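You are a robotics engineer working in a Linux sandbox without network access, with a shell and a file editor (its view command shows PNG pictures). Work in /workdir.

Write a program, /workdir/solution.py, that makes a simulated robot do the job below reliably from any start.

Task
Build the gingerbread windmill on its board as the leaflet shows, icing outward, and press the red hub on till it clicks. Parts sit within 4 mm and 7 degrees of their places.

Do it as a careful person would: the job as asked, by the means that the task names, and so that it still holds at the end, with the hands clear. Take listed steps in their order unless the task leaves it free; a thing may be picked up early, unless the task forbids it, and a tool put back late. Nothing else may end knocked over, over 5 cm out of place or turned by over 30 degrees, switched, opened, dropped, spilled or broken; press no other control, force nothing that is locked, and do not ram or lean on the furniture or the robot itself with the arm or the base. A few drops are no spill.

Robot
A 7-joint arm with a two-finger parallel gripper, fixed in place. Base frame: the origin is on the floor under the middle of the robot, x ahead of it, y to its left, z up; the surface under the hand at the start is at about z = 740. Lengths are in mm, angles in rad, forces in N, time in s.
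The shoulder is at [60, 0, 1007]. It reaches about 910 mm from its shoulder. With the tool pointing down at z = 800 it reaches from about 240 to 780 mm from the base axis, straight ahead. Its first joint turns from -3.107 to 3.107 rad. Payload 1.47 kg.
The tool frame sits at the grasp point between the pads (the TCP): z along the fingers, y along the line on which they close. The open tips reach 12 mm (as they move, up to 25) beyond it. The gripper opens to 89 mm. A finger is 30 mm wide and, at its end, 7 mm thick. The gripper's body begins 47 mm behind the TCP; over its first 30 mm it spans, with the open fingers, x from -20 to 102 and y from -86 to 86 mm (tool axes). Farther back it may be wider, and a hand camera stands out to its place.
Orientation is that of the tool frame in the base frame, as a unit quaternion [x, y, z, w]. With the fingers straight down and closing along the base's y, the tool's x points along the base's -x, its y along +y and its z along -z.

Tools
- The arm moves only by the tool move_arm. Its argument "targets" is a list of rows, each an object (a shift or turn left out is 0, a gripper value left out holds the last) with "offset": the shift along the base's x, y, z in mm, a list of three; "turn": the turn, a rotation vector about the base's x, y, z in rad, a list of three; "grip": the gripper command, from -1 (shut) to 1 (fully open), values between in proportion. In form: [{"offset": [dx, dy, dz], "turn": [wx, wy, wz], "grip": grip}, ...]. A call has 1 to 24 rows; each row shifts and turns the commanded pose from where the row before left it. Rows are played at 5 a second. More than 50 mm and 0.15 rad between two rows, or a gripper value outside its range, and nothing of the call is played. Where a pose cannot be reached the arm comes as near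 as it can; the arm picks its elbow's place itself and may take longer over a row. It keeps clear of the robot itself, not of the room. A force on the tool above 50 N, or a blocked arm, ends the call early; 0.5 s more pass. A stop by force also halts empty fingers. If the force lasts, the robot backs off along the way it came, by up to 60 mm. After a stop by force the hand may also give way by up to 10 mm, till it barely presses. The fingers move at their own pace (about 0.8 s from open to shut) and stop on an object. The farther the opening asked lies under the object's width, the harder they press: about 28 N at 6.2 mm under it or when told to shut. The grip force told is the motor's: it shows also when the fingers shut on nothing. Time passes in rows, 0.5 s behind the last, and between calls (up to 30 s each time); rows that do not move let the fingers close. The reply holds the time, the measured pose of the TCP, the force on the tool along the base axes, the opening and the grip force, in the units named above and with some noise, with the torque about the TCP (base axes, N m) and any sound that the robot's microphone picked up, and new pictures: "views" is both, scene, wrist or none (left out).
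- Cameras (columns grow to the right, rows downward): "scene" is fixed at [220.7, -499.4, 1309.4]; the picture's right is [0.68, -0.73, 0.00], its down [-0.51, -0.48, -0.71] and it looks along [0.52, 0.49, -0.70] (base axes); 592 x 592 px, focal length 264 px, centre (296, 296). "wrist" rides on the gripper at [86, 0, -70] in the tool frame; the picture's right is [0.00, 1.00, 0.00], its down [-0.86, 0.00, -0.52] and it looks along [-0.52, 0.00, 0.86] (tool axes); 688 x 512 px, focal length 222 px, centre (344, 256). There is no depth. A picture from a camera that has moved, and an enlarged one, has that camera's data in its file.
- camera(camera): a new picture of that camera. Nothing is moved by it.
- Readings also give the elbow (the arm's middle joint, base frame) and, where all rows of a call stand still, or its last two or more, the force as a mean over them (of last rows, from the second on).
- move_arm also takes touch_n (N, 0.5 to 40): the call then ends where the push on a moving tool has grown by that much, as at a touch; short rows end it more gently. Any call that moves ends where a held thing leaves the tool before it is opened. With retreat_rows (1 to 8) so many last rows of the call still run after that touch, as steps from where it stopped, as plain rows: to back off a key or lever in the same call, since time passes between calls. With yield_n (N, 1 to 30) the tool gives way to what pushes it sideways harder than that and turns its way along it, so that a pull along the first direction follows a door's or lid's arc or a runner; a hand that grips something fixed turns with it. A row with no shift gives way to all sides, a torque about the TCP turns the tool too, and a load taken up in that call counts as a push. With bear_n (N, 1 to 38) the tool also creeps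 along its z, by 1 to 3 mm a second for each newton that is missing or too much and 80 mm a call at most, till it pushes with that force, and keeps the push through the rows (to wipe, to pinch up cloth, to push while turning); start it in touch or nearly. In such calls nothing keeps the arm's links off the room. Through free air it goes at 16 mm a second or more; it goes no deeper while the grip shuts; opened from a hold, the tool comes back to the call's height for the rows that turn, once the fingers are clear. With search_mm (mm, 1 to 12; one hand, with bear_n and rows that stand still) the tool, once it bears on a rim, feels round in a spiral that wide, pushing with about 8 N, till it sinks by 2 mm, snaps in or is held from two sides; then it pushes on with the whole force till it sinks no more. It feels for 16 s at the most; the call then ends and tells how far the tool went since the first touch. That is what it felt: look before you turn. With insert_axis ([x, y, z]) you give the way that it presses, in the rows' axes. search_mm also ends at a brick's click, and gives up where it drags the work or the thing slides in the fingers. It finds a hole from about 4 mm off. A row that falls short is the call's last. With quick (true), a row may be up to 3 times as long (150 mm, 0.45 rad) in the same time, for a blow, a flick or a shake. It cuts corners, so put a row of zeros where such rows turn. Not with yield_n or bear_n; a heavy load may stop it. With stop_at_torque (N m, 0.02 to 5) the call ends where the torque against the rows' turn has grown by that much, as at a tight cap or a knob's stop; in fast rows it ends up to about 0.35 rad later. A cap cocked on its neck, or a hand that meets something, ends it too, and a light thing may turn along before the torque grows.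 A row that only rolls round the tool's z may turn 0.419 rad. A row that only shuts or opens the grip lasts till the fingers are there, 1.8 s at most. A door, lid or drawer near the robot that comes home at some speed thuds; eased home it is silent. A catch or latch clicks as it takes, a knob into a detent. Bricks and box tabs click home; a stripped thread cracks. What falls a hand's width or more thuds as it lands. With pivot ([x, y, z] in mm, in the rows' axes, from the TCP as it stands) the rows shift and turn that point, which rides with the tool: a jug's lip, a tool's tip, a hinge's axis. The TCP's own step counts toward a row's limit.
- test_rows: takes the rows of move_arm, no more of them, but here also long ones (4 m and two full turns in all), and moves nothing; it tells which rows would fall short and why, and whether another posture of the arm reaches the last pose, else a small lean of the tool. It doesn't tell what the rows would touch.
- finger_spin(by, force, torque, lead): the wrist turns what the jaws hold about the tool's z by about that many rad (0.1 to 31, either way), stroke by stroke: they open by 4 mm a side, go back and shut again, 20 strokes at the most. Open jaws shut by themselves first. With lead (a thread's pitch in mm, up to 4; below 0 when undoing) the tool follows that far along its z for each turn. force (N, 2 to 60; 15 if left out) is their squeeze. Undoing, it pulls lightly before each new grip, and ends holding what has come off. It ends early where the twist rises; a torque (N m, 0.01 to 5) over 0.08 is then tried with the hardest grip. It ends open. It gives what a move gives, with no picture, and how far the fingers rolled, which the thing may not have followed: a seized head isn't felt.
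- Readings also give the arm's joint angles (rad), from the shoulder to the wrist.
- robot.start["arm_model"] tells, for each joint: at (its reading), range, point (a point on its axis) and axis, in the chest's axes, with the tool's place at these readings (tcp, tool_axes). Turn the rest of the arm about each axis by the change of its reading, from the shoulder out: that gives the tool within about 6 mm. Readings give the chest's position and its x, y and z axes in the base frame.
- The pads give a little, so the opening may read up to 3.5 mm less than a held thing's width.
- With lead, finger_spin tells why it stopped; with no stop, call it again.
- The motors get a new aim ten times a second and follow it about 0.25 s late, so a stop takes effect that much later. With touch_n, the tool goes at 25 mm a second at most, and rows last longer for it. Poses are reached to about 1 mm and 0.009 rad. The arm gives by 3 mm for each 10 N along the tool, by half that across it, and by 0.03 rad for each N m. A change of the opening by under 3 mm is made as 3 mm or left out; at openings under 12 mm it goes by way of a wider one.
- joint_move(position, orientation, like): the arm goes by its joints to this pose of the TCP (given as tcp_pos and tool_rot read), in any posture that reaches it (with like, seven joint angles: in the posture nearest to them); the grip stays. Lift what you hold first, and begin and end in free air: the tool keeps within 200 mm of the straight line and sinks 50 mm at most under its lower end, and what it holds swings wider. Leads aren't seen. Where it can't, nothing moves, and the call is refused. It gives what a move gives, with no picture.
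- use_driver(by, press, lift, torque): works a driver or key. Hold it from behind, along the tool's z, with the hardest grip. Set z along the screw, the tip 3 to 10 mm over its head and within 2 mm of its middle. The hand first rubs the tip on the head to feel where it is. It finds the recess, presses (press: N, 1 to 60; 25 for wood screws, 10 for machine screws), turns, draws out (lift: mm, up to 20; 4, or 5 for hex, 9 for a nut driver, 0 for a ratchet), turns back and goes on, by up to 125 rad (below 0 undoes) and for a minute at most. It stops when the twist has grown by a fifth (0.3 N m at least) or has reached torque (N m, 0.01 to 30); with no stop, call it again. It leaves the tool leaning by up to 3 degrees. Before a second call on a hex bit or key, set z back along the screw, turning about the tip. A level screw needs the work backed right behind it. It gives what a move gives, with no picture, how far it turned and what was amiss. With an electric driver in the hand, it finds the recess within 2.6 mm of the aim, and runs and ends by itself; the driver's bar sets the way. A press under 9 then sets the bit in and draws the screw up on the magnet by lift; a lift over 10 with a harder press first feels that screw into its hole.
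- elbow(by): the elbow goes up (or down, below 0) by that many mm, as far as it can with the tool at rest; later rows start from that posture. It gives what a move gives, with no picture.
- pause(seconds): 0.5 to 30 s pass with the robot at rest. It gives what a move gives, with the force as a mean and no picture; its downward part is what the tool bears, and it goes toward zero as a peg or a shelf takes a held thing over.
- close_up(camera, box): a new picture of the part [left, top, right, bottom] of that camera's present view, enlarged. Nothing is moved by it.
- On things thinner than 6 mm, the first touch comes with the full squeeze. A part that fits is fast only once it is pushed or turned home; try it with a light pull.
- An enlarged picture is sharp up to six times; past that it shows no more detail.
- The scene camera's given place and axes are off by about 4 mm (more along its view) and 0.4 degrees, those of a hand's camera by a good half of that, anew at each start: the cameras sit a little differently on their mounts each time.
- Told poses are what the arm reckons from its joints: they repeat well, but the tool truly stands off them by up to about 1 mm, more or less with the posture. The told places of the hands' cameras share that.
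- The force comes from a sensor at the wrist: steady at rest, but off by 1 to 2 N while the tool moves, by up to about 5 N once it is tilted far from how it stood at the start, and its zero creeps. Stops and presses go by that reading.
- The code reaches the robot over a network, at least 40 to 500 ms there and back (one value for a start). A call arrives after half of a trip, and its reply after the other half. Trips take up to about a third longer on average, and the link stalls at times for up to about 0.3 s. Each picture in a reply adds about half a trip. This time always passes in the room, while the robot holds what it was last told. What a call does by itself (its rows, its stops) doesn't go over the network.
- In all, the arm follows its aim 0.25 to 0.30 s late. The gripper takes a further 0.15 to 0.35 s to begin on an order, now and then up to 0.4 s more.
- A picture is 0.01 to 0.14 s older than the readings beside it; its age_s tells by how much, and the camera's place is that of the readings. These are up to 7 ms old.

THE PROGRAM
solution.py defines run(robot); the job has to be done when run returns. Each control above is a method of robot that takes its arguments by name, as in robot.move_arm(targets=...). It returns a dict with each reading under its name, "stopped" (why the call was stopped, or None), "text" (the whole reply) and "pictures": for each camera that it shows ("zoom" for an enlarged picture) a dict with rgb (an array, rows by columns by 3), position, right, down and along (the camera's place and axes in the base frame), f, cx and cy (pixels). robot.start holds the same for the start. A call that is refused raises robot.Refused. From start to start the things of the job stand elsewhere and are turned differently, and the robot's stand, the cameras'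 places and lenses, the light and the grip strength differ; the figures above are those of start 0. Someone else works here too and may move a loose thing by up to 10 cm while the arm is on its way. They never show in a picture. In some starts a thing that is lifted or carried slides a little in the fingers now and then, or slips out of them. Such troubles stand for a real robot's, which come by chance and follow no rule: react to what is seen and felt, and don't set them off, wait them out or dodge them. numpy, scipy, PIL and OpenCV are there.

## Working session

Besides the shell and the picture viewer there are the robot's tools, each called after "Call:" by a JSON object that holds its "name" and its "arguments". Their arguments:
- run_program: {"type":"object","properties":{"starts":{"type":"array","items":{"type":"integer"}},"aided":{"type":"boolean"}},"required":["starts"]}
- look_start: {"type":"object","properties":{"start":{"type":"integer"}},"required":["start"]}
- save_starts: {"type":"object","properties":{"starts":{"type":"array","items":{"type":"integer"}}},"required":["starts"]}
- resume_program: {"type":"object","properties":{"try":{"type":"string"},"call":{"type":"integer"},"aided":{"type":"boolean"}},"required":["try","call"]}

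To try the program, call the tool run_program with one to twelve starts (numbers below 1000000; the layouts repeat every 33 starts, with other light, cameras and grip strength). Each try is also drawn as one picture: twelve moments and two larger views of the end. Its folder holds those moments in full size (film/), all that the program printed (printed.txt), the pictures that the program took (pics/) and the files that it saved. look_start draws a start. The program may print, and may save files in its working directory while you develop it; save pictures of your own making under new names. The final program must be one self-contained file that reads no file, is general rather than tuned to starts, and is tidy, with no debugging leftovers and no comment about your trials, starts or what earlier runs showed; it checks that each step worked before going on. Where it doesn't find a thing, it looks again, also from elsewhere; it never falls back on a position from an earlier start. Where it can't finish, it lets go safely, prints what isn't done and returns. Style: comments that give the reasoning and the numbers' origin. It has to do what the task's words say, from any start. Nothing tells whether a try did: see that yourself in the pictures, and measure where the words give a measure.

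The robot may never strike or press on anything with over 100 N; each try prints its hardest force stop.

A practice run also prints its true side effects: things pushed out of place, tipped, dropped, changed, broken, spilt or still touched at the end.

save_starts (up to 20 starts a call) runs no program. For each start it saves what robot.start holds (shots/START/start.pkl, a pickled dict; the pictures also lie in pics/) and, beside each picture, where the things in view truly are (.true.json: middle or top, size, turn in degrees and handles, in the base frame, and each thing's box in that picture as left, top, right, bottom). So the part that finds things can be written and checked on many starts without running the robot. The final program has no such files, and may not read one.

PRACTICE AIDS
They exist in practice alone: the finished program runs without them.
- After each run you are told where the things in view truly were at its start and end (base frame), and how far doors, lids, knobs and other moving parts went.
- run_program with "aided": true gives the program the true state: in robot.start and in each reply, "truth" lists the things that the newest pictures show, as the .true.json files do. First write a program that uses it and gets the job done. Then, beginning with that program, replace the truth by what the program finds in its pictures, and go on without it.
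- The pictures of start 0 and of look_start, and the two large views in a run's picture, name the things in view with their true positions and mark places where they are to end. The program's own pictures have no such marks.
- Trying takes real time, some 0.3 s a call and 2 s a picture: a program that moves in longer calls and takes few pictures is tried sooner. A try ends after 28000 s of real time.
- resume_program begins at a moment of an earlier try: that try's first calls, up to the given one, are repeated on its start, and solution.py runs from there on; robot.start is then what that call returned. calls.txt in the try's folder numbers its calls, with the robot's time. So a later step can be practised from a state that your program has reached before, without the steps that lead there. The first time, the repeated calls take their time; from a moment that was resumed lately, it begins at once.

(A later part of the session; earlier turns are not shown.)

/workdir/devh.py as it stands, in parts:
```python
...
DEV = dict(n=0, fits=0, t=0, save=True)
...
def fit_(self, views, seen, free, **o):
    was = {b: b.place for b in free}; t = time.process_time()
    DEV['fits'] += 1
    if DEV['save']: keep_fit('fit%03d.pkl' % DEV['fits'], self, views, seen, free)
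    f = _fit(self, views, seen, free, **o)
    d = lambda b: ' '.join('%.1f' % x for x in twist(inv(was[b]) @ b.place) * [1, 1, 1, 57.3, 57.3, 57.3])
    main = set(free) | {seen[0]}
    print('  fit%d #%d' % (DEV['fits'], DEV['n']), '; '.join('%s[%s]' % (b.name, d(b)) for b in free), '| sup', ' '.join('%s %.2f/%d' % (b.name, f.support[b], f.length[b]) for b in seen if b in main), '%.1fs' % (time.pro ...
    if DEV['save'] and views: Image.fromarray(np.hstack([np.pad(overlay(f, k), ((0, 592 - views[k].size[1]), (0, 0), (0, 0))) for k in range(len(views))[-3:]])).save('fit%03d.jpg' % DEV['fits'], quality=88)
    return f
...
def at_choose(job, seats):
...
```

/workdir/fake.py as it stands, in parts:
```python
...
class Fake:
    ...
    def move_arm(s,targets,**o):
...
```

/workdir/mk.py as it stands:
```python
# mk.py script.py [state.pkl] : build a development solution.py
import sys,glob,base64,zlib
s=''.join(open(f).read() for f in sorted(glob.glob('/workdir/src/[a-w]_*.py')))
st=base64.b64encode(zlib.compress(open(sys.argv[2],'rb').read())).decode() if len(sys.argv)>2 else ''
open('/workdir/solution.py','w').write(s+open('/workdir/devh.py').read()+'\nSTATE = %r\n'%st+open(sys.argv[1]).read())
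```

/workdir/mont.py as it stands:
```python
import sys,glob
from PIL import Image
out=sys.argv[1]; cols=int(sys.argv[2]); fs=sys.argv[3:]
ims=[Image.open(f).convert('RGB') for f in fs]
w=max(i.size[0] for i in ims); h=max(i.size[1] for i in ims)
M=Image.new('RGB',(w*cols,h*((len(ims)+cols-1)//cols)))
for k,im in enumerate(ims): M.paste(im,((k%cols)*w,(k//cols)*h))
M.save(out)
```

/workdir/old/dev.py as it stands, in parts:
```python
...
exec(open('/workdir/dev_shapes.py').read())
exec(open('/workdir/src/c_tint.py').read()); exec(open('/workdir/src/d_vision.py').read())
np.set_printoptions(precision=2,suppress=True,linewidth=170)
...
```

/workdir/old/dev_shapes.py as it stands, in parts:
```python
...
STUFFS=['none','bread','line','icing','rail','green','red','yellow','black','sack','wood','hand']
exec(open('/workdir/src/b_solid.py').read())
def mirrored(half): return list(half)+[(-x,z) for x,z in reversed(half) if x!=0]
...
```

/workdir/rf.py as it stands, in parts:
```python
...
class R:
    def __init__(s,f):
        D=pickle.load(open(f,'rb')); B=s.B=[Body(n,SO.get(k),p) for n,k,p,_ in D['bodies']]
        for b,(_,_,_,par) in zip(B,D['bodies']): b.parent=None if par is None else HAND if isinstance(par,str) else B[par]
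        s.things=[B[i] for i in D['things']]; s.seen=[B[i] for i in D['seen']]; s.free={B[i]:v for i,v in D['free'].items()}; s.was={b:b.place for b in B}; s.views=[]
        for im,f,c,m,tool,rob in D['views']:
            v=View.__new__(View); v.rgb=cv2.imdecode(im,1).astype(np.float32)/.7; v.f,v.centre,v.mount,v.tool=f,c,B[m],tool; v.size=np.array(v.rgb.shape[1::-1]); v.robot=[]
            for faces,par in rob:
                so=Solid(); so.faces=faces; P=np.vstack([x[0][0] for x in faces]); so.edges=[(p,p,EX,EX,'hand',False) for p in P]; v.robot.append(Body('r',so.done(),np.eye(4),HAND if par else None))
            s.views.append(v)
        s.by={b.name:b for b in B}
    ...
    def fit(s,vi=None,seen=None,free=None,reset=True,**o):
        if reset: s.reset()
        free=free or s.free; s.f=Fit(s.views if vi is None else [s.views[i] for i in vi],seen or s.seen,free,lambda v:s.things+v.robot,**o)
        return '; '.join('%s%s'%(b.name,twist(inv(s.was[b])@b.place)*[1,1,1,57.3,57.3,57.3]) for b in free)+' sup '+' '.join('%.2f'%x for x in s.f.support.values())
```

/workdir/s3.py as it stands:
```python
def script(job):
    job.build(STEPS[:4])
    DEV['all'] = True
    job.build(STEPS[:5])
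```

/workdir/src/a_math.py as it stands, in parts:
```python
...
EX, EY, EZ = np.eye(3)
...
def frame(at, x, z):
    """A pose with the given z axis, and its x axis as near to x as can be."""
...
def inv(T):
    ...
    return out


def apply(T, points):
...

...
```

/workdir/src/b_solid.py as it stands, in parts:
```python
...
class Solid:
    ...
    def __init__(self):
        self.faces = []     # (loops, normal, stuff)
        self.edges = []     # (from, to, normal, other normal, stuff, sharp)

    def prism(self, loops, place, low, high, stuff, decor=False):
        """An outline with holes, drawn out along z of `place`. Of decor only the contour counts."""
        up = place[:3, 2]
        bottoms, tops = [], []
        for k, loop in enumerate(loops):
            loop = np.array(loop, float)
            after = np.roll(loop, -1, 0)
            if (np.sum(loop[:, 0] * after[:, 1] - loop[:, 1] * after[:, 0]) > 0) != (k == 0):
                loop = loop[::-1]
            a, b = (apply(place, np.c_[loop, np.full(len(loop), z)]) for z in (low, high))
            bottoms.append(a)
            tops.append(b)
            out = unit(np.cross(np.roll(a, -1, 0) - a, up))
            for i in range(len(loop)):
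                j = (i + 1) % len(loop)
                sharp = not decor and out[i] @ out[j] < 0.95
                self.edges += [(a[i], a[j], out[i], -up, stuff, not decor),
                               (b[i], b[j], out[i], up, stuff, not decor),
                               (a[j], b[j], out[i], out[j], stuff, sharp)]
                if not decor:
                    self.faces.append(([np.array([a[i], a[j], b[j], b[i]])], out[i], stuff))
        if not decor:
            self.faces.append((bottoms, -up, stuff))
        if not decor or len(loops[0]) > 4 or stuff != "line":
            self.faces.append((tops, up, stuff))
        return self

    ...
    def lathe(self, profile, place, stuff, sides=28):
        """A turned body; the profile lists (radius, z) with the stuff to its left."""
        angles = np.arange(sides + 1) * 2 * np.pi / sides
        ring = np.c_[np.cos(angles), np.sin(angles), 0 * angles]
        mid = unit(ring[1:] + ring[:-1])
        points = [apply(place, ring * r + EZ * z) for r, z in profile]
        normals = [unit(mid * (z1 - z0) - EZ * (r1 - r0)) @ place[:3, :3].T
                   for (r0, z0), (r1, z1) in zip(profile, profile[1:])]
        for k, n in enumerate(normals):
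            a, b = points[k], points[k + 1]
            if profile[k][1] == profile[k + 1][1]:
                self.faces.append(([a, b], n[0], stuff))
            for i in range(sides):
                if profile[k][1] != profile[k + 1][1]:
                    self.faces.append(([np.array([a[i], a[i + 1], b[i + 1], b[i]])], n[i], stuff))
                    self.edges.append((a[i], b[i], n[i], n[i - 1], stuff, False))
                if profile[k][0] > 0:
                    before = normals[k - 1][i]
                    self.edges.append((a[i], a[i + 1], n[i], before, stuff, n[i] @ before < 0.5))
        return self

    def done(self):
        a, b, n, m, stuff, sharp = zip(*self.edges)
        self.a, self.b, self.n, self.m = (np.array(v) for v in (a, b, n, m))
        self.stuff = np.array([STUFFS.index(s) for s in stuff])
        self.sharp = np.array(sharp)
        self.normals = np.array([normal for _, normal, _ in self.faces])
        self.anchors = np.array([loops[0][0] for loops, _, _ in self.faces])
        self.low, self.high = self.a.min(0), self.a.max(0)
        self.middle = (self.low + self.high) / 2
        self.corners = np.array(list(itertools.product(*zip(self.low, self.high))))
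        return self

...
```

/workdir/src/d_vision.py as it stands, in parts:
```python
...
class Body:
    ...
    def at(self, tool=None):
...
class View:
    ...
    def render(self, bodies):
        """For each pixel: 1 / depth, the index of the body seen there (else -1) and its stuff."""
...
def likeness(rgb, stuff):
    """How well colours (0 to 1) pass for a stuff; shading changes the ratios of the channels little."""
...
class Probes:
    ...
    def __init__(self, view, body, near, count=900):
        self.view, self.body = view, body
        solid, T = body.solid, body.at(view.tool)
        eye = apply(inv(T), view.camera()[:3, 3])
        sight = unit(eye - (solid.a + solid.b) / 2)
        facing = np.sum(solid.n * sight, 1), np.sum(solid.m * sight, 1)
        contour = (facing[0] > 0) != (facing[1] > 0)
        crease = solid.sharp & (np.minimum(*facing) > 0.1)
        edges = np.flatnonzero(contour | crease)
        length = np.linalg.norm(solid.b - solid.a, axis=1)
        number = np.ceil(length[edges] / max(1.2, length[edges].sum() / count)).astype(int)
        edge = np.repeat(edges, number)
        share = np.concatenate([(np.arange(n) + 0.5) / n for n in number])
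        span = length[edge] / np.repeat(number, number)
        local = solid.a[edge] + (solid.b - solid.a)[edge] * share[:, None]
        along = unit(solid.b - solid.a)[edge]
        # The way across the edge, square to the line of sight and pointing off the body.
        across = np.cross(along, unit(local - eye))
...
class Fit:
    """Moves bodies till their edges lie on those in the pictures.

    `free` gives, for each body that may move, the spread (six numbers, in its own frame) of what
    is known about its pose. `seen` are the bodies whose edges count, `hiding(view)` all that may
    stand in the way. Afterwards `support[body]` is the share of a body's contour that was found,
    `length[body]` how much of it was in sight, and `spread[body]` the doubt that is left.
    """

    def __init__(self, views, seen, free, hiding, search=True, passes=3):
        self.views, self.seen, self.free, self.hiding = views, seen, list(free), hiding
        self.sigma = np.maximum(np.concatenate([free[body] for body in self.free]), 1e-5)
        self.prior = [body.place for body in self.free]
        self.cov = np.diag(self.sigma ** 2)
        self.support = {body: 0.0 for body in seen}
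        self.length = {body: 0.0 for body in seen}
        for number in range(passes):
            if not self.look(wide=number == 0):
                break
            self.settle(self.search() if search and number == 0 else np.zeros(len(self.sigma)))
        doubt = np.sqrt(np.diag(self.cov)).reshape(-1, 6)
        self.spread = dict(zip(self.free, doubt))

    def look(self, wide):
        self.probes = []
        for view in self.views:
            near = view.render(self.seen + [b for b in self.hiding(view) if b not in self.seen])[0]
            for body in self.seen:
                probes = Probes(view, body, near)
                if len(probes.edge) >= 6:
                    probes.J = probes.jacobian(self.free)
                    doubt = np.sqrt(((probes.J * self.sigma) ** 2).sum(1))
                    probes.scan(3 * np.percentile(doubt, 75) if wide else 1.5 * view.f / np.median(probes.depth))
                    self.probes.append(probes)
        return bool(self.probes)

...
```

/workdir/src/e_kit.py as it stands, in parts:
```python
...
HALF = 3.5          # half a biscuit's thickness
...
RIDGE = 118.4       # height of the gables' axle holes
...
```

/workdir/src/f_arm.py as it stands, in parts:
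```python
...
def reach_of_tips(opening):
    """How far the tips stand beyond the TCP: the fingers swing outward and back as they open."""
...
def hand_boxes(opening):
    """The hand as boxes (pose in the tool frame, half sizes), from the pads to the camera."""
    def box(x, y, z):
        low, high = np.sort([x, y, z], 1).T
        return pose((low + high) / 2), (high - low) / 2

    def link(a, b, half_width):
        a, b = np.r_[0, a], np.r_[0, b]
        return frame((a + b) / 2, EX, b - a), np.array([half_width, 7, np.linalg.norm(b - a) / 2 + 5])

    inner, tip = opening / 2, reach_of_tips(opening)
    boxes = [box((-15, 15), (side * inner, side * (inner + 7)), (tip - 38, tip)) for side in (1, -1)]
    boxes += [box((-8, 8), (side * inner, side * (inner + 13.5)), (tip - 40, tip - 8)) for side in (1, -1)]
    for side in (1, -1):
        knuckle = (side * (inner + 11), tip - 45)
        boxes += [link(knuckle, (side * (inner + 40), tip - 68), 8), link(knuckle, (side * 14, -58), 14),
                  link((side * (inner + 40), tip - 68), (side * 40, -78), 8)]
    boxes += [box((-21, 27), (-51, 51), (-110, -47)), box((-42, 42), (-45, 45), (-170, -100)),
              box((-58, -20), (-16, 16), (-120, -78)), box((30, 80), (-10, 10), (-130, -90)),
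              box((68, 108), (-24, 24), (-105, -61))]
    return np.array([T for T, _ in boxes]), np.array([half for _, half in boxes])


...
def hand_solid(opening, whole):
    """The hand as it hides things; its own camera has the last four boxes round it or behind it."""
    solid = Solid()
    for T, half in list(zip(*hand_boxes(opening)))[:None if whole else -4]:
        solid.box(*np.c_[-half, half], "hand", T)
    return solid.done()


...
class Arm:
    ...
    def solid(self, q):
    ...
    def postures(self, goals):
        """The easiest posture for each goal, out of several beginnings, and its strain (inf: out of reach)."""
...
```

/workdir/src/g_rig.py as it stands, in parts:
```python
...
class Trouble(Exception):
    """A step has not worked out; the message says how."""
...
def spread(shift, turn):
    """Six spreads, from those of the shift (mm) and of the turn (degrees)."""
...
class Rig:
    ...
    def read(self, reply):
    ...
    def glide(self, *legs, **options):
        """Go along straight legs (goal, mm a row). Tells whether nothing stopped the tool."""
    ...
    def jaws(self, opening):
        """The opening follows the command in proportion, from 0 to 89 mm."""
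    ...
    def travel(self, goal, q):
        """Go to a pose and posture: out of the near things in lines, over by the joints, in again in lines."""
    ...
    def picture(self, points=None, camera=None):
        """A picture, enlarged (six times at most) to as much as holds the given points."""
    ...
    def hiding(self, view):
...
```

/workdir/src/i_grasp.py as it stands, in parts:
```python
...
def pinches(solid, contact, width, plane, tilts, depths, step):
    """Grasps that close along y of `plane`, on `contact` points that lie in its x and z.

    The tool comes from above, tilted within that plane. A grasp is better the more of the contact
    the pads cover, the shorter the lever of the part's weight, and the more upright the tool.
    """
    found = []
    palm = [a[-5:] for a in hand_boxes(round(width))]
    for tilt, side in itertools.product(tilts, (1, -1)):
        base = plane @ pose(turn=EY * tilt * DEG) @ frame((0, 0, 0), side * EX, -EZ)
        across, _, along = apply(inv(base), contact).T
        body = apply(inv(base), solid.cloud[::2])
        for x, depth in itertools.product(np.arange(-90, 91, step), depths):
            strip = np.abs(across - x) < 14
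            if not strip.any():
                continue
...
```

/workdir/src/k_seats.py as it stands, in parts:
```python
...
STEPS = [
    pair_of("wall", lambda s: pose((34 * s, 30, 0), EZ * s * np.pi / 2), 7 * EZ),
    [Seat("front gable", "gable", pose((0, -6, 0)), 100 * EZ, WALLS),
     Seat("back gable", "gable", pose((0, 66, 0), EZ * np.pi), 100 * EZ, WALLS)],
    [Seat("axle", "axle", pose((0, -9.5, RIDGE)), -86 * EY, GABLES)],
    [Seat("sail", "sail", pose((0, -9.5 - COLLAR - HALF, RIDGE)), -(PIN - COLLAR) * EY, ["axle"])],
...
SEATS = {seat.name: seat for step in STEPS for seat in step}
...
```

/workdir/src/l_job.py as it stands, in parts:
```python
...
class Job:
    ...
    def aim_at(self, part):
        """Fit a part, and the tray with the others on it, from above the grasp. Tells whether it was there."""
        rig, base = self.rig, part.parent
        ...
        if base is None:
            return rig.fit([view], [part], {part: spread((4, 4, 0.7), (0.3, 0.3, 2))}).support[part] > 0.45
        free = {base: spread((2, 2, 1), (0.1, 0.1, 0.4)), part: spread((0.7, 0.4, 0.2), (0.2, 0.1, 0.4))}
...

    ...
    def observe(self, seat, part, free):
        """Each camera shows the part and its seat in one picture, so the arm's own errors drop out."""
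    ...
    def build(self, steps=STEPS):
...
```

View /workdir/v/a.png

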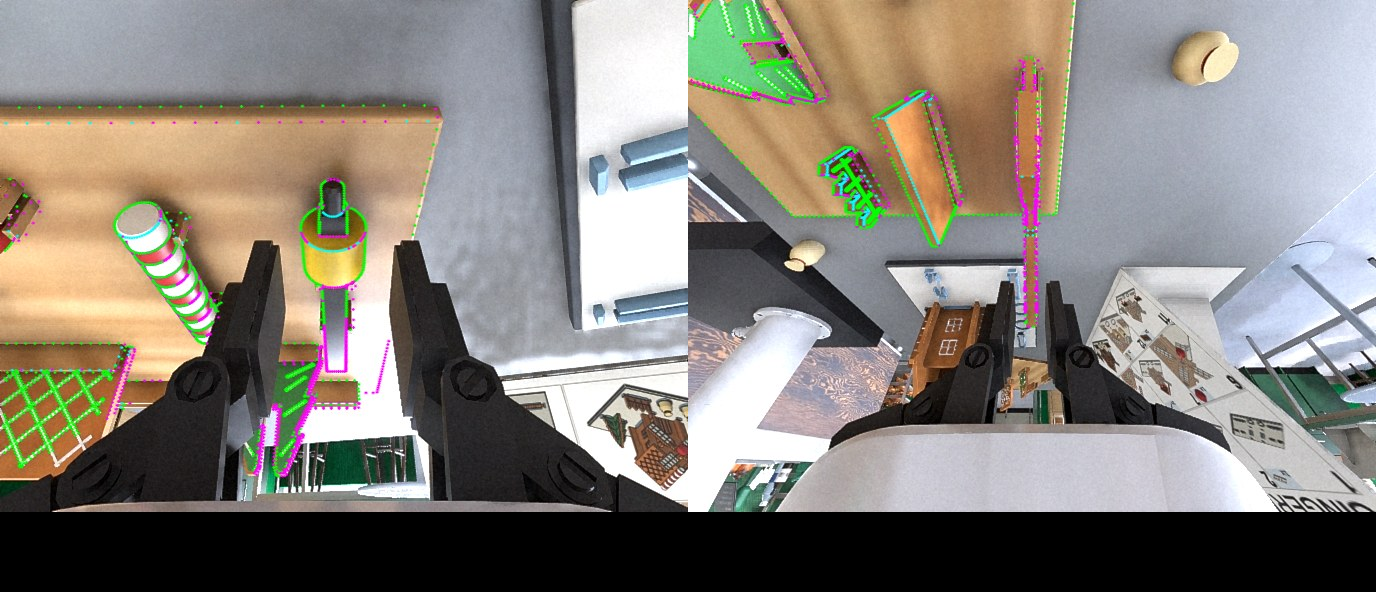

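View /workdir/runs/015_start0/fit002.jpg

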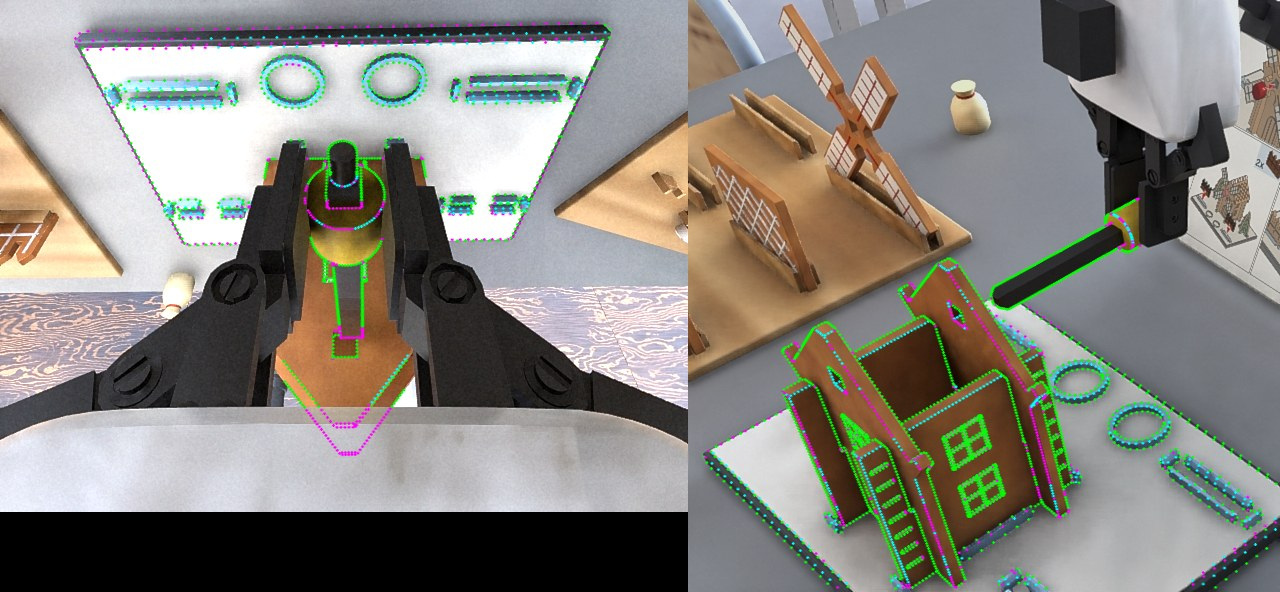

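```bash
cd /workdir && head -2 runs/015_start0/calls.txt; tail -2 runs/015_start0/calls.txt; python3 - <<'EOF'
s=open('src/b_solid.py').read()
s=s.replace("        self.edges = []     # (from, to, normal, other normal, stuff, sharp)","        self.edges = []     # (from, to, normal, other normal, stuff, sharp, decor)")
s=s.replace("stuff, not decor),","stuff, not decor, decor),").replace("out[j], stuff, sharp)]","out[j], stuff, sharp, decor)]")
s=s.replace("n[i - 1], stuff, False))","n[i - 1], stuff, False, False))").replace("n[i] @ before < 0.5))","n[i] @ before < 0.5, False))")
s=s.replace("a, b, n, m, stuff, sharp = zip","a, b, n, m, stuff, sharp, decor = zip").replace("        self.sharp = np.array(sharp)\n","        self.sharp, self.decor = np.array(sharp), np.array(decor)\n")
open('src/b_solid.py','w').write(s)
s=open('src/d_vision.py').read()
s=s.replace("        edges = np.flatnonzero(contour | crease)\n","""        # Decor lies on a biscuit's faces, and cannot be made out when these are seen at under 12 degrees.
        edges = np.flatnonzero((contour | crease) & ~(solid.decor & (sight[:, 1] * np.sign(solid.a[:, 1]) < 0.2)))
""")
s=s.replace('''was in sight, and `spread[body]` the doubt that is left.''','''was in sight, `cover[body]` the share of its area that has
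    the right colour, and `spread[body]` the doubt that is left.''')
s=s.replace('''        self.length = {body: 0.0 for body in seen}
''','''        self.length, self.cover = dict(self.support), dict(self.support)
''')
s=s.replace('''        self.probes = []
        for view in self.views:
            near = view.render(self.seen + [b for b in self.hiding(view) if b not in self.seen])[0]
''','''        self.probes, right, area = [], 0, 0
        for view in self.views:
            near, owner, stuffs = view.render(self.seen + [b for b in self.hiding(view) if b not in self.seen])
            shown = (owner >= 0) & (owner < len(self.seen))
            right = right + np.bincount(owner[shown], likeness(view.rgb[shown], stuffs[shown]), len(self.seen))
            area = area + np.bincount(owner[shown], minlength=len(self.seen))
''').replace('''        return bool(self.probes)''','''        self.cover = dict(zip(self.seen, right / (area + 30)))
        return bool(self.probes)''')
open('src/d_vision.py','w').write(s)
s=open('src/f_arm.py').read()
s=s.replace("box((-21, 27), (-51, 51), (-110, -47)), box((-42, 42), (-45, 45), (-170, -100)),","box((-21, 27), (-51, 51), (-85, -47)), box((-25, 30), (-51, 51), (-110, -85)),\n              box((-42, 42), (-45, 45), (-170, -100)),")
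s=s.replace("None if whole else -4","None if whole else -5").replace("the last four boxes","the last five boxes")
open('src/f_arm.py','w').write(s)
s=open('src/i_grasp.py').read()
s=s.replace("palm = [a[-5:]","palm = [a[-6:]")
open('src/i_grasp.py','w').write(s)
s=open('src/l_job.py').read()
s=s.replace(".support[part] > 0.45",".cover[part] > 0.5")
open('src/l_job.py','w').write(s)
s=open('devh.py').read()
s=s.replace("'%s %.2f/%d' % (b.name, f.support[b], f.length[b])","'%s %.2f/%d c%.2f' % (b.name, f.support[b], f.length[b], f.cover[b])")
open('devh.py','w').write(s)
s=open('rf.py').read()
s=s.replace("'hand',False) for","'hand',False,False) for").replace("' '.join('%.2f'%x for x in s.f.support.values())","' '.join('%s %.2f/c%.2f'%(b.name,s.f.support[b],s.f.cover[b]) for b in s.f.seen)")
open('rf.py','w').write(s)
EOF
python3 -c "
from rf import *
for f in ('015_start0/fit001','015_start0/fit002','015_start0/fit004','014_start0/fit012'): print(R('runs/%s.pkl'%f).fit())
"; python3 mk.py s3.py runs/015_start0/state_158.pkl
```

```text
1 0.9 s move_arm
2 1.8 s move_arm
162 285.9 s move_arm
163 286.0 s camera
tray[-0.58 -0.72 -1.39  0.1   0.07  0.34]; axle[ 0.43 -0.38 -0.13  0.07 -0.   -0.18] sup tray 0.69/c0.87 roof 0.95/c0.69 fork 0.50/c0.63 point 0.00/c0.00 fence 0.00/c0.00 hub 0.64/c0.47 stick 0.67/c0.80 axle 0.64/c0.58
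hold[ 2.1  -0.28 -0.11 -0.21  0.3  -1.19]; board[ 0.4  -0.11  0.55  0.   -0.03  0.05]; scene[ 0.56 -0.03  0.26  0.05 -0.06 -0.01]; gable[ 2.33 -0.7   0.48 -0.35 -0.68 -0.01]; gable[ 0.17  0.49  0.11  0.39 -0.07 -0.12] sup axle 0.86/c0.77 board 0.76/c0.97 gable 0.82/c0.90 wall 0.95/c0.96 gable 0.81/c0.83 wall 0.96/c0.83
tray[-0.71 -0.03 -0.89 -0.17  0.04 -0.06]; sail[ 0.51 -0.11  0.03  0.    0.    0.02] sup tray 0.69/c0.97 sail 0.91/c0.85 roof 0.90/c0.96 fork 0.00/c0.00 point 0.85/c0.11 fence 0.96/c0.73
wall[-0.67  1.13 -1.55  0.14 -0.14 -0.13] sup wall 0.98/c0.90
```

Call:
{"name": "resume_program", "arguments": {"try": "015_start0", "call": 158}}

```text
start 0: the program ran to its end; ended at 394 s after 72 calls; force stops 0; side effects: none; picture: runs/016_start0/film.png
truly, at the start (base frame, mm): iced windmill board middle [455.0, 43.0, 750.0], turned 91.0 degrees; gingerbread wall middle [473.0, 494.0, 798.0], turned -90.0 degrees; gingerbread gable middle [557.0, 508.0, 823.0], turned -90.0 degrees; gingerbread roof middle [473.0, 344.0, 785.0], turned -90.0 degrees; forked gingerbread tree middle [387.0, 519.0, 784.0], turned -90.0 degrees; pointed gingerbread tree middle [388.0, 419.0, 794.0], turned -90.0 degrees; gingerbread fence middle [388.0, 319.0, 769.0], turned -90.0 degrees; marzipan sack middle [680.0, 412.0, 759.0], turned -41.0 degrees; gingerbread wall middle [610.0, -320.0, 798.0], turned -114.0 degrees; gingerbread gable middle [546.0, -461.0, 823.0], turned -114.0 degrees; gingerbread roof middle [469.0, -426.0, 785.0], turned -114.0 degrees; forked gingerbread tree middle [530.0, -290.0, 784.0], turned -114.0 degrees; pointed gingerbread tree middle [383.0, -410.0, 794.0], turned -114.0 degrees; gingerbread fence middle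 [314.0, -367.0, 769.0], turned -114.0 degrees; marzipan sack middle [255.0, 220.0, 759.0], turned -117.0 degrees; gingerbread sail cross middle [558.0, 342.0, 822.0], turned -90.0 degrees
truly, at the end (base frame, mm): iced windmill board middle [455.0, 43.0, 750.0], turned 91.0 degrees; gingerbread wall middle [424.0, 78.0, 804.0], turned -179.0 degrees; gingerbread gable middle [460.0, 45.0, 829.0], turned 91.0 degrees; gingerbread roof middle [473.0, 344.0, 785.0], turned -90.0 degrees; forked gingerbread tree middle [388.0, 519.0, 784.0], turned -90.0 degrees; pointed gingerbread tree middle [388.0, 419.0, 794.0], turned -90.0 degrees; gingerbread fence middle [388.0, 319.0, 769.0], turned -90.0 degrees; marzipan sack middle [680.0, 412.0, 759.0], turned -41.0 degrees; gingerbread wall middle [425.0, 10.0, 804.0], turned 1.0 degrees; gingerbread gable middle [389.0, 43.0, 829.0], turned -89.0 degrees; gingerbread roof middle [468.0, -426.0, 785.0], turned -114.0 degrees; forked gingerbread tree middle [530.0, -289.0, 784.0], turned -114.0 degrees; pointed gingerbread tree middle [382.0, -409.0, 794.0], turned -114.0 degrees; gingerbread fence middle [314.0, -367.0, 769.0], turned -114.0 degrees; marzipan sack middle [255.0, 220.0, 759.0], turned -117.0 degrees; gingerbread sail cross middle [490.0, 46.0, 871.0], turned 90.0 degrees
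5 move_arm F [-0.1  0.4 -0.2] open 16.6 None
   #196 joint_move F [-0.6  0.4 -0.4] open 16.6 None
   #197 move_arm F [-0.4  0.  -0.4] open 16.6 None
  fit5 #199 hold[0.5 0.1 -0.2 -0.0 0.0 0.0]; tray[-0.0 0.3 0.8 -0.1 -0.0 -0.3]; scene[-0.6 -0.4 -1.5 -0.0 0.1 0.0] | sup hub 0.70/109 c0.69 tray 0.62/1561 c0.94 0.5s
   #200 move_arm F [-0.3  0.5 -0.4] open 16.6 None
   #201 move_arm F [-0.6  0.1 -0.2] open 16.6 None
   #202 move_arm F [-0.4  0.4 -0.4] open 16.6 None
   #203 move_arm F [-0.9  0.5  1.8] open 16.6 None
   #204 move_arm F [-0.3  0.2 -0.3] open 26.3 None
   #205 move_arm F [-0.4  0.5 -0.5] open 26.3 None
  fit6 #207 hub[0.3 -0.4 0.3 -0.6 -0.0 -0.5]; tray[0.1 -0.0 0.1 -0.1 0.0 0.0]; scene[0.0 -0.5 -0.4 -0.0 0.0 0.1] | sup hub 0.69/137 c0.76 tray 0.62/1474 c0.93 0.5s
   #208 pause F [-0.6  0.5 -0.4] open 26.3 None
== hub at call 208 t 358
 take hub g 0.66 at [ -0.   -23.87  14.44] depth 20 cost 0.21 tilt 9 q [-0.64  0.8   0.05  1.4   0.15  0.99  1.32]
   #209 move_arm F [-0.4  0.5 -0.4] open 34.4 None
   #210 move_arm F [-0.5  0.4 -0.4] open 34.4 None
   #211 joint_move F [-0.3  0.5 -0.3] open 34.4 None
   #212 move_arm F [-0.4  0.4  0.6] open 34.4 None
  fit7 #213 tray[-0.6 -0.5 -0.5 0.1 0.0 0.0]; hub[0.3 -0.3 -0.1 0.0 0.0 -0.0] | sup tray 0.59/552 c0.96 hub 0.66/85 c0.72 0.2s
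   #214 move_arm F [-0.3  0.1 -0.2] open 34.4 None
   #215 move_arm F [-0.3  0.5 -0.3] open 34.4 None
   #216 move_arm F [-0.1  0.4 -0.4] open 34.4 None
   #217 move_arm F [-0.4  0.4 -0.2] open 23.7 None
   #218 move_arm F [-0.4  0.1 -0.3] open 23.7 None
 put hub cost 0.04 tilt 10 q [0.1  0.2  0.   2.01 0.01 1.11 0.08]
   #219 joint_move F [ 0.   0.2 -0.6] open 23.7 None
   #220 move_arm F [-0.4  0.3 -0.5] open 23.7 None
  fit8 #222 hold[0.6 -0.0 0.4 -0.0 -0.1 0.0]; board[0.1 -0.3 -0.2 -0.0 0.0 -0.0]; scene[-0.8 1.2 2.3 0.1 0.0 -0.1]; axle[0.0 -0.1 -0.1 0.2 0.0 0.1] | sup hub 0.71/86 c0.73 board 0.85/1789 c0.98 axle 0.77/216 c0.72 0.9s
   #223 move_arm F [-0.2  0.4 -0.5] open 23.7 None
   #224 move_arm F [-0.5  0.1 -0.4] open 23.7 None
   #225 move_arm F [-0.4  0.2 -0.4] open 23.7 None
   #226 move_arm F [-0.3  0.3 -1.1] open 23.7 None
   #227 move_arm F [-0.1  0.3 -0.3] open 33.7 None
   #228 move_arm F [-0.6  0.3 -0.3] open 33.7 None
  fit9 #230 hub[-0.6 -0.9 -0.9 -0.1 -0.0 -0.0]; board[0.1 -0.4 0.5 -0.3 0.1 0.2]; scene[2.0 0.5 -1.1 0.1 -0.1 -0.1]; axle[-0.1 1.5 -0.0 0.6 -0.0 -0.5] | sup hub 0.79/103 c0.93 board 0.86/1667 c0.98 axle 0.85/213 c0.79 0.9s
END call 230 t 393.7
```

```bash
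cd /workdir; cut -c1-220 runs/016*/printed.txt | head -60
```

```text
== sail at call 159 t 281
 take sail g 0.27 at [28.21  0.   49.28] depth 35 cost 0.00 tilt 15 q [ 0.67  0.61 -0.05  1.45 -0.19  1.24 -0.86]
  fit1 #164 tray[-0.6 0.1 -1.0 -0.2 0.0 -0.0]; sail[0.6 -0.1 0.0 0.0 -0.0 0.0] | sup tray 0.70/1134 c0.97 sail 0.91/334 c0.86 0.4s
 put sail cost 0.01 tilt 15 q [ 0.03 -0.06  0.03  2.27  0.32  0.95  1.43]
  fit2 #174 hold[1.8 -0.2 -3.2 -0.0 -0.0 0.0]; board[0.2 -0.1 0.4 0.0 -0.1 -0.0]; scene[-0.2 0.4 0.8 0.0 -0.0 0.1]; axle[-0.1 -0.1 -0.0 0.1 0.0 0.0] | sup sail 0.50/1486 c0.61 board 0.85/2114 c0.99 axle 0.76/457 c0.68 1.
  fit3 #183 sail[1.7 -3.2 -1.6 1.0 -0.5 0.2]; board[-0.3 0.3 0.2 -0.3 0.1 -0.0]; scene[-0.0 0.1 1.4 0.0 -0.0 -0.0]; axle[0.2 -1.1 -0.0 0.2 0.0 0.3] | sup sail 0.51/1755 c0.54 board 0.79/3384 c0.98 axle 0.71/397 c0.67 1.0
   #184 pause F [-0.2  0.4 -0.2] open 16.6 None
== hub at call 184 t 321
 take hub g 0.00 at [ 0.  -8.  26.5] depth 10 cost 0.39 tilt 0 q [-0.82  0.14  0.    2.45  0.    0.55  1.17]
   #185 move_arm F [-0.3  0.5 -0.3] open 25.9 None
   #186 move_arm F [-0.4  0.4 -0.4] open 25.9 None
   #187 joint_move F [-0.5  0.1 -0.3] open 25.9 None
   #188 move_arm F [-0.4  0.1 -0.1] open 25.9 None
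  fit4 #189 tray[-0.5 -0.1 -0.3 -0.2 -0.1 -0.1]; hub[1.3 0.1 -0.1 -0.0 -0.0 0.1] | sup tray 0.51/593 c0.92 hub 0.86/63 c0.94 0.3s
   #190 move_arm F [-0.6  0.1  0. ] open 25.9 None
   #191 move_arm F [-0.2  0.3 -0.2] open 25.9 None
   #192 move_arm F [-0.3  0.3 -0.3] open 25.9 None
   #193 move_arm F [-0.2  0.3 -0.1] open 16.6 None
   #194 move_arm F [-0.3  0.5 -0.6] open 16.6 None
 put rack cost 0.00 tilt 0 q [-0.53  0.74  0.    1.46  0.    0.94 -0.11]
   #195 move_arm F [-0.1  0.4 -0.2] open 16.6 None
   #196 joint_move F [-0.6  0.4 -0.4] open 16.6 None
   #197 move_arm F [-0.4  0.  -0.4] open 16.6 None
  fit5 #199 hold[0.5 0.1 -0.2 -0.0 0.0 0.0]; tray[-0.0 0.3 0.8 -0.1 -0.0 -0.3]; scene[-0.6 -0.4 -1.5 -0.0 0.1 0.0] | sup hub 0.70/109 c0.69 tray 0.62/1561 c0.94 0.5s
   #200 move_arm F [-0.3  0.5 -0.4] open 16.6 None
   #201 move_arm F [-0.6  0.1 -0.2] open 16.6 None
   #202 move_arm F [-0.4  0.4 -0.4] open 16.6 None
   #203 move_arm F [-0.9  0.5  1.8] open 16.6 None
   #204 move_arm F [-0.3  0.2 -0.3] open 26.3 None
   #205 move_arm F [-0.4  0.5 -0.5] open 26.3 None
  fit6 #207 hub[0.3 -0.4 0.3 -0.6 -0.0 -0.5]; tray[0.1 -0.0 0.1 -0.1 0.0 0.0]; scene[0.0 -0.5 -0.4 -0.0 0.0 0.1] | sup hub 0.69/137 c0.76 tray 0.62/1474 c0.93 0.5s
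   #208 pause F [-0.6  0.5 -0.4] open 26.3 None
== hub at call 208 t 358
 take hub g 0.66 at [ -0.   -23.87  14.44] depth 20 cost 0.21 tilt 9 q [-0.64  0.8   0.05  1.4   0.15  0.99  1.32]
   #209 move_arm F [-0.4  0.5 -0.4] open 34.4 None
   #210 move_arm F [-0.5  0.4 -0.4] open 34.4 None
   #211 joint_move F [-0.3  0.5 -0.3] open 34.4 None
   #212 move_arm F [-0.4  0.4  0.6] open 34.4 None
  fit7 #213 tray[-0.6 -0.5 -0.5 0.1 0.0 0.0]; hub[0.3 -0.3 -0.1 0.0 0.0 -0.0] | sup tray 0.59/552 c0.96 hub 0.66/85 c0.72 0.2s
   #214 move_arm F [-0.3  0.1 -0.2] open 34.4 None
   #215 move_arm F [-0.3  0.5 -0.3] open 34.4 None
   #216 move_arm F [-0.1  0.4 -0.4] open 34.4 None
   #217 move_arm F [-0.4  0.4 -0.2] open 23.7 None
   #218 move_arm F [-0.4  0.1 -0.3] open 23.7 None
 put hub cost 0.04 tilt 10 q [0.1  0.2  0.   2.01 0.01 1.11 0.08]
   #219 joint_move F [ 0.   0.2 -0.6] open 23.7 None
   #220 move_arm F [-0.4  0.3 -0.5] open 23.7 None
  fit8 #222 hold[0.6 -0.0 0.4 -0.0 -0.1 0.0]; board[0.1 -0.3 -0.2 -0.0 0.0 -0.0]; scene[-0.8 1.2 2.3 0.1 0.0 -0.1]; axle[0.0 -0.1 -0.1 0.2 0.0 0.1] | sup hub 0.71/86 c0.73 board 0.85/1789 c0.98 axle 0.77/216 c0.72 0.9s
   #223 move_arm F [-0.2  0.4 -0.5] open 23.7 None
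   #224 move_arm F [-0.5  0.1 -0.4] open 23.7 None
   #225 move_arm F [-0.4  0.2 -0.4] open 23.7 None
   #226 move_arm F [-0.3  0.3 -1.1] open 23.7 None
   #227 move_arm F [-0.1  0.3 -0.3] open 33.7 None
   #228 move_arm F [-0.6  0.3 -0.3] open 33.7 None
  fit9 #230 hub[-0.6 -0.9 -0.9 -0.1 -0.0 -0.0]; board[0.1 -0.4 0.5 -0.3 0.1 0.2]; scene[2.0 0.5 -1.1 0.1 -0.1 -0.1]; axle[-0.1 1.5 -0.0 0.6 -0.0 -0.5] | sup hub 0.79/103 c0.93 board 0.86/1667 c0.98 axle 0.85/213 c0.79 0.
END call 230 t 393.7
```

```bash
cd /workdir && python3 mont.py v/a.png 1 runs/016_start0/fit002.jpg runs/016_start0/fit009.jpg
```

```text
(no output)
```

View /workdir/v/a.png

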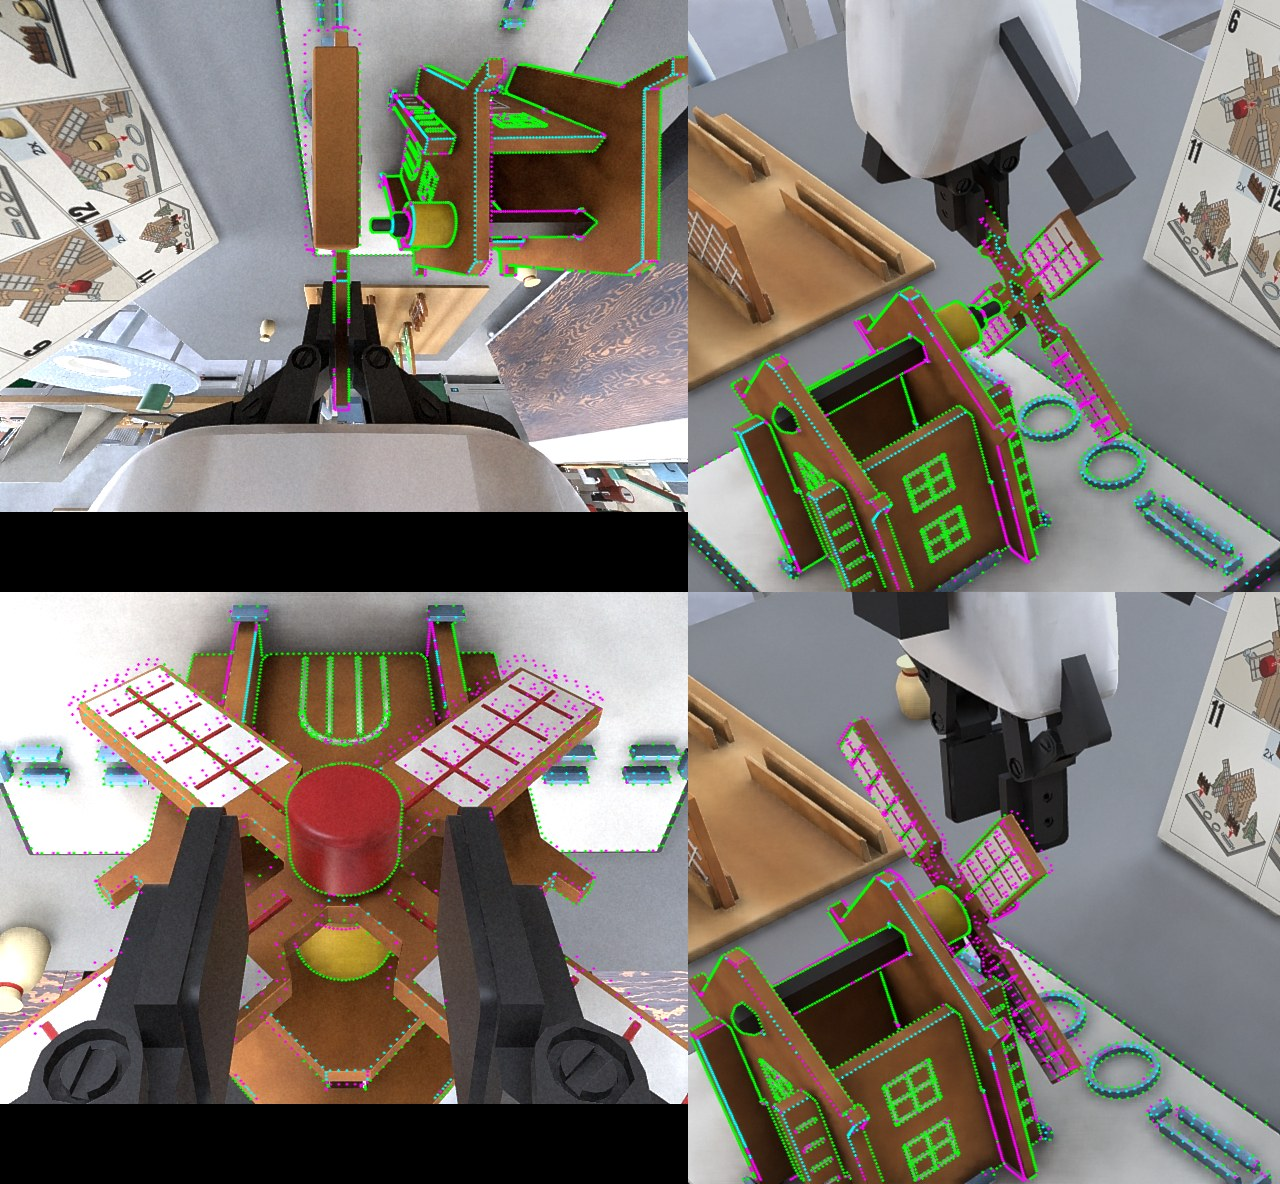

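```bash
cd /workdir && cat > s4.py <<'EOF'
def script(job):
    rig = job.rig
    adv = Job.advance
    def advance(self, goal, way, start, touch):
        left = adv(self, goal, way, start, touch)
        p0 = rig.tool[:3, 3].copy()
        for k in range(12):
            r = rig.robot.move_arm(targets=[dict(offset=(-way * 0.5).tolist())] * 2 + [{}] * 3); rig.read(r)
            print(k, 'moved %.1f' % ((p0 - rig.tool[:3, 3]) @ way), 'F', rig.force, 'along %.1f' % (rig.force @ way))
            if k in (3, 7, 11): self.observe(SEATS['hub'], rig.held, {rig.hold: spread(1, 1)})
            if rig.force @ way > 25: break
        print(r['text'])
        raise Trouble('enough')
    Job.advance = advance
    job.build(STEPS[:5])
EOF
python3 mk.py s4.py runs/016_start0/state_208.pkl
```

```text
(no output)
```

Call:
{"name": "resume_program", "arguments": {"try": "016_start0", "call": 208}}

```text
start 0: the program ran to its end; ended at 415 s after 37 calls; force stops 0; side effects: gm hub is still touched; picture: runs/017_start0/film.png
truly, at the start (base frame, mm): iced windmill board middle [455.0, 43.0, 750.0], turned 91.0 degrees; gingerbread wall middle [473.0, 494.0, 798.0], turned -90.0 degrees; gingerbread gable middle [557.0, 508.0, 823.0], turned -90.0 degrees; gingerbread roof middle [473.0, 344.0, 785.0], turned -90.0 degrees; forked gingerbread tree middle [387.0, 519.0, 784.0], turned -90.0 degrees; pointed gingerbread tree middle [388.0, 419.0, 794.0], turned -90.0 degrees; gingerbread fence middle [388.0, 319.0, 769.0], turned -90.0 degrees; marzipan sack middle [680.0, 412.0, 759.0], turned -41.0 degrees; gingerbread wall middle [610.0, -320.0, 798.0], turned -114.0 degrees; gingerbread gable middle [546.0, -461.0, 823.0], turned -114.0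 degrees; gingerbread roof middle [469.0, -426.0, 785.0], turned -114.0 degrees; forked gingerbread tree middle [530.0, -290.0, 784.0], turned -114.0 degrees; pointed gingerbread tree middle [383.0, -410.0, 794.0], turned -114.0 degrees; gingerbread fence middle [314.0, -367.0, 769.0], turned -114.0 degrees; marzipan sack middle [255.0, 220.0, 759.0], turned -117.0 degrees; gingerbread sail cross middle [558.0, 342.0, 822.0], turned -90.0 degrees
truly, at the end (base frame, mm): iced windmill board middle [455.0, 43.0, 750.0], turned 91.0 degrees; gingerbread wall middle [421.0, 78.0, 807.0], turned -179.0 degrees; gingerbread gable middle [456.0, 45.0, 833.0], turned 91.0 degrees; gingerbread roof middle [473.0, 344.0, 785.0], turned -90.0 degrees; forked gingerbread tree middle [388.0, 519.0, 784.0], turned -90.0 degrees; pointed gingerbread tree middle [388.0, 419.0, 794.0], turned -90.0 degrees; gingerbread fence middle [388.0, 319.0, 769.0], turned -90.0 degrees; gingerbread wall middle [422.0, 10.0, 807.0], turned 1.0 degrees; gingerbread gable middle [384.0, 44.0, 834.0], turned -89.0 degrees; gingerbread roof middle [468.0, -426.0, 785.0], turned -114.0 degrees; forked gingerbread tree middle [530.0, -289.0, 784.0], turned -114.0 degrees; pointed gingerbread tree middle [383.0, -409.0, 794.0], turned -114.0 degrees; gingerbread fence middle [314.0, -366.0, 769.0], turned -114.0 degrees; marzipan sack middle [255.0, 220.0, 759.0], turned -117.0 degrees; gingerbread sail cross middle [483.0, 47.0, 875.0], turned 90.0 degrees; liquorice axle middle [434.0, 45.0, 877.0], turned 91.0 degrees
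xle 0.76/213 c0.72 0.8s
0 moved 1.2 F [ 0.9  0.3 -0.1] along 0.9
1 moved 2.6 F [0.2 0.2 0.1] along 0.2
2 moved 3.3 F [2.2 0.2 0.3] along 2.2
3 moved 3.3 F [2.2 0.2 0.3] along 2.2
  fit3 #233 hold[-0.2 -0.0 0.2 -0.0 0.0 -0.0]; board[-0.0 -0.3 0.6 -0.4 0.1 0.2]; scene[2.7 0.0 0.2 0.1 -0.1 -0.1]; axle[-0.6 2.5 -0.1 -0.1 0.0 -0.0] | sup hub 0.89/50 c0.78 board 0.74/1770 c0.96 axle 0.69/209 c0.69 0.8s
   #234 move_arm F [3.  0.1 1.2] open 23.7 None
4 moved 4.0 F [3.  0.1 1.2] along 3.0
   #235 move_arm F [3.5 0.1 1.9] open 23.7 None
5 moved 5.0 F [3.5 0.1 1.9] along 3.5
   #236 move_arm F [3.8 0.  1.5] open 23.7 None
6 moved 5.5 F [3.8 0.  1.5] along 3.8
   #237 move_arm F [4.4 0.2 2. ] open 23.7 None
7 moved 5.9 F [4.4 0.2 2. ] along 4.4
  fit4 #239 hold[-0.1 0.0 0.0 -0.0 -0.0 -0.0]; board[-0.1 -0.3 0.8 -0.5 -0.1 0.0]; scene[2.2 -0.4 -1.0 -0.1 0.0 0.3]; axle[0.3 -0.1 0.1 0.5 -0.0 -0.4] | sup hub 0.73/62 c0.77 board 0.60/1809 c0.93 axle 0.69/213 c0.64 0.8s
   #240 move_arm F [5.  0.4 2.8] open 23.7 None
8 moved 6.1 F [5.  0.4 2.8] along 5.0
   #241 move_arm F [5.6 0.5 3.2] open 23.7 None
9 moved 7.1 F [5.6 0.5 3.2] along 5.6
   #242 move_arm F [5.9 0.  3.8] open 23.7 None
10 moved 7.9 F [5.9 0.  3.8] along 5.9
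   #243 move_arm F [6.1 0.  4.1] open 23.7 None
11 moved 8.7 F [6.1 0.  4.1] along 6.1
  fit5 #245 hold[0.0 0.0 -0.2 -0.0 -0.1 -0.0]; board[0.3 0.3 -0.4 -0.2 -0.1 0.0]; scene[0.7 -1.2 -1.3 -0.2 0.1 0.1]; axle[1.2 0.3 0.2 1.1 -0.0 -1.0] | sup hub 0.66/72 c0.77 board 0.57/1827 c0.91 axle 0.69/215 c0.63 0.9s
t: 414.7
tcp_pos: [510.7, 47.1, 890.0]
tool_rot: [0.997, 0.012, -0.082, 0.002]
ft_force: [6.1, 0.0, 4.1]
mean force: [6.28, -0.1, 4.1]
torque: [-0.06, 0.02, 0.01]
opening: 23.7
finger_force: 27.6
joint angles: [0.087, 0.155, 0.012, 2.054, 0.01, 1.096, 0.07]
elbow: [156.9, 8.9, 1287.9]
joints allow a turn about the tool's z of: [2.967, -3.142]
chest position: [0.0, 0.0, 1006.8]
chest axes: [[1.0, 0.0, -0.0001], [0.0, 1.0, 0.0], [0.0001, 0.0, 1.0]]
Traceback (most recent call last):
  File "solution.py", line 1725, in run
    script(job)
  File "solution.py", line 1745, in script
    job.build(STEPS[:5])
  File "solution.py", line 1627, in build
    self.put(seat, way.grasp, way.drop)
  File "solution.py", line 1705, in g
    return f(self, *a, **k)
  File "solution.py", line 1610, in put
    left = self.advance(goal, way, depth + 2, 3)
  File "solution.py", line 1743, in advance
    raise Trouble('enough')
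<run_path>.Trouble: enough

END call 245 t 414.7
```

```bash
cd /workdir && cat > s4.py <<'EOF'
def script(job):
    rig = job.rig
    job.build(STEPS[:5])
    at_choose(job, [SEATS['hub']])
    DEV['all'] = True
    axle, hub, gable = (job.built[n] for n in ('axle', 'hub', 'front gable'))
    front = apply(inv(axle.at()) @ hub.at(), (0, -16, 0)); back = apply(inv(axle.at()) @ gable.at(), (0, HALF, RIDGE))
    print('front', front, 'back', back)
    span = back[1] - front[1]
    def tool(opening, up=6.0, side=1): return axle.at() @ frame((0, (front[1] + back[1]) / 2 + 0.5, up + reach_of_tips(opening)), side * EX, -EZ)
    rig.jaws(span + 10)
    side = min((1, -1), key=lambda s: rig.arm.postures(tool(span + 10, 40, s)[None])[1][0])
    goal = tool(span + 10, 40, side)
    rig.travel(goal, rig.arm.postures(goal[None])[0][0])
    job.observe(SEATS['hub'], hub, {hub: spread(1, 1)})
    rig.glide((tool(span + 10, 10, side), 4), touch_n=3)
    for op in (span + 4,):
        rig.glide((tool(op, 6, side), 1), touch_n=2)
        rig.jaws(op)
    rig.glide((tool(span, 6, side), 1))
    rig.picture(apply(hub.at(), hub.solid.corners * 3), rig.scene); rig.picture(apply(hub.at(), hub.solid.corners * 3))
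    for op in (span - 1, span - 5, 0):
        rig.jaws(op); print(DEV['last']['finger_force'], rig.opening)
        rig.picture(apply(hub.at(), hub.solid.corners * 3))
    print(rig.text)
    rig.jaws(span + 10)
    rig.glide((tool(span + 10, 40, side), 4))
    job.observe(SEATS['hub'], hub, {hub: spread(1, 1)})
EOF
python3 mk.py s4.py runs/016_start0/state_208.pkl
```

```text
(no output)
```

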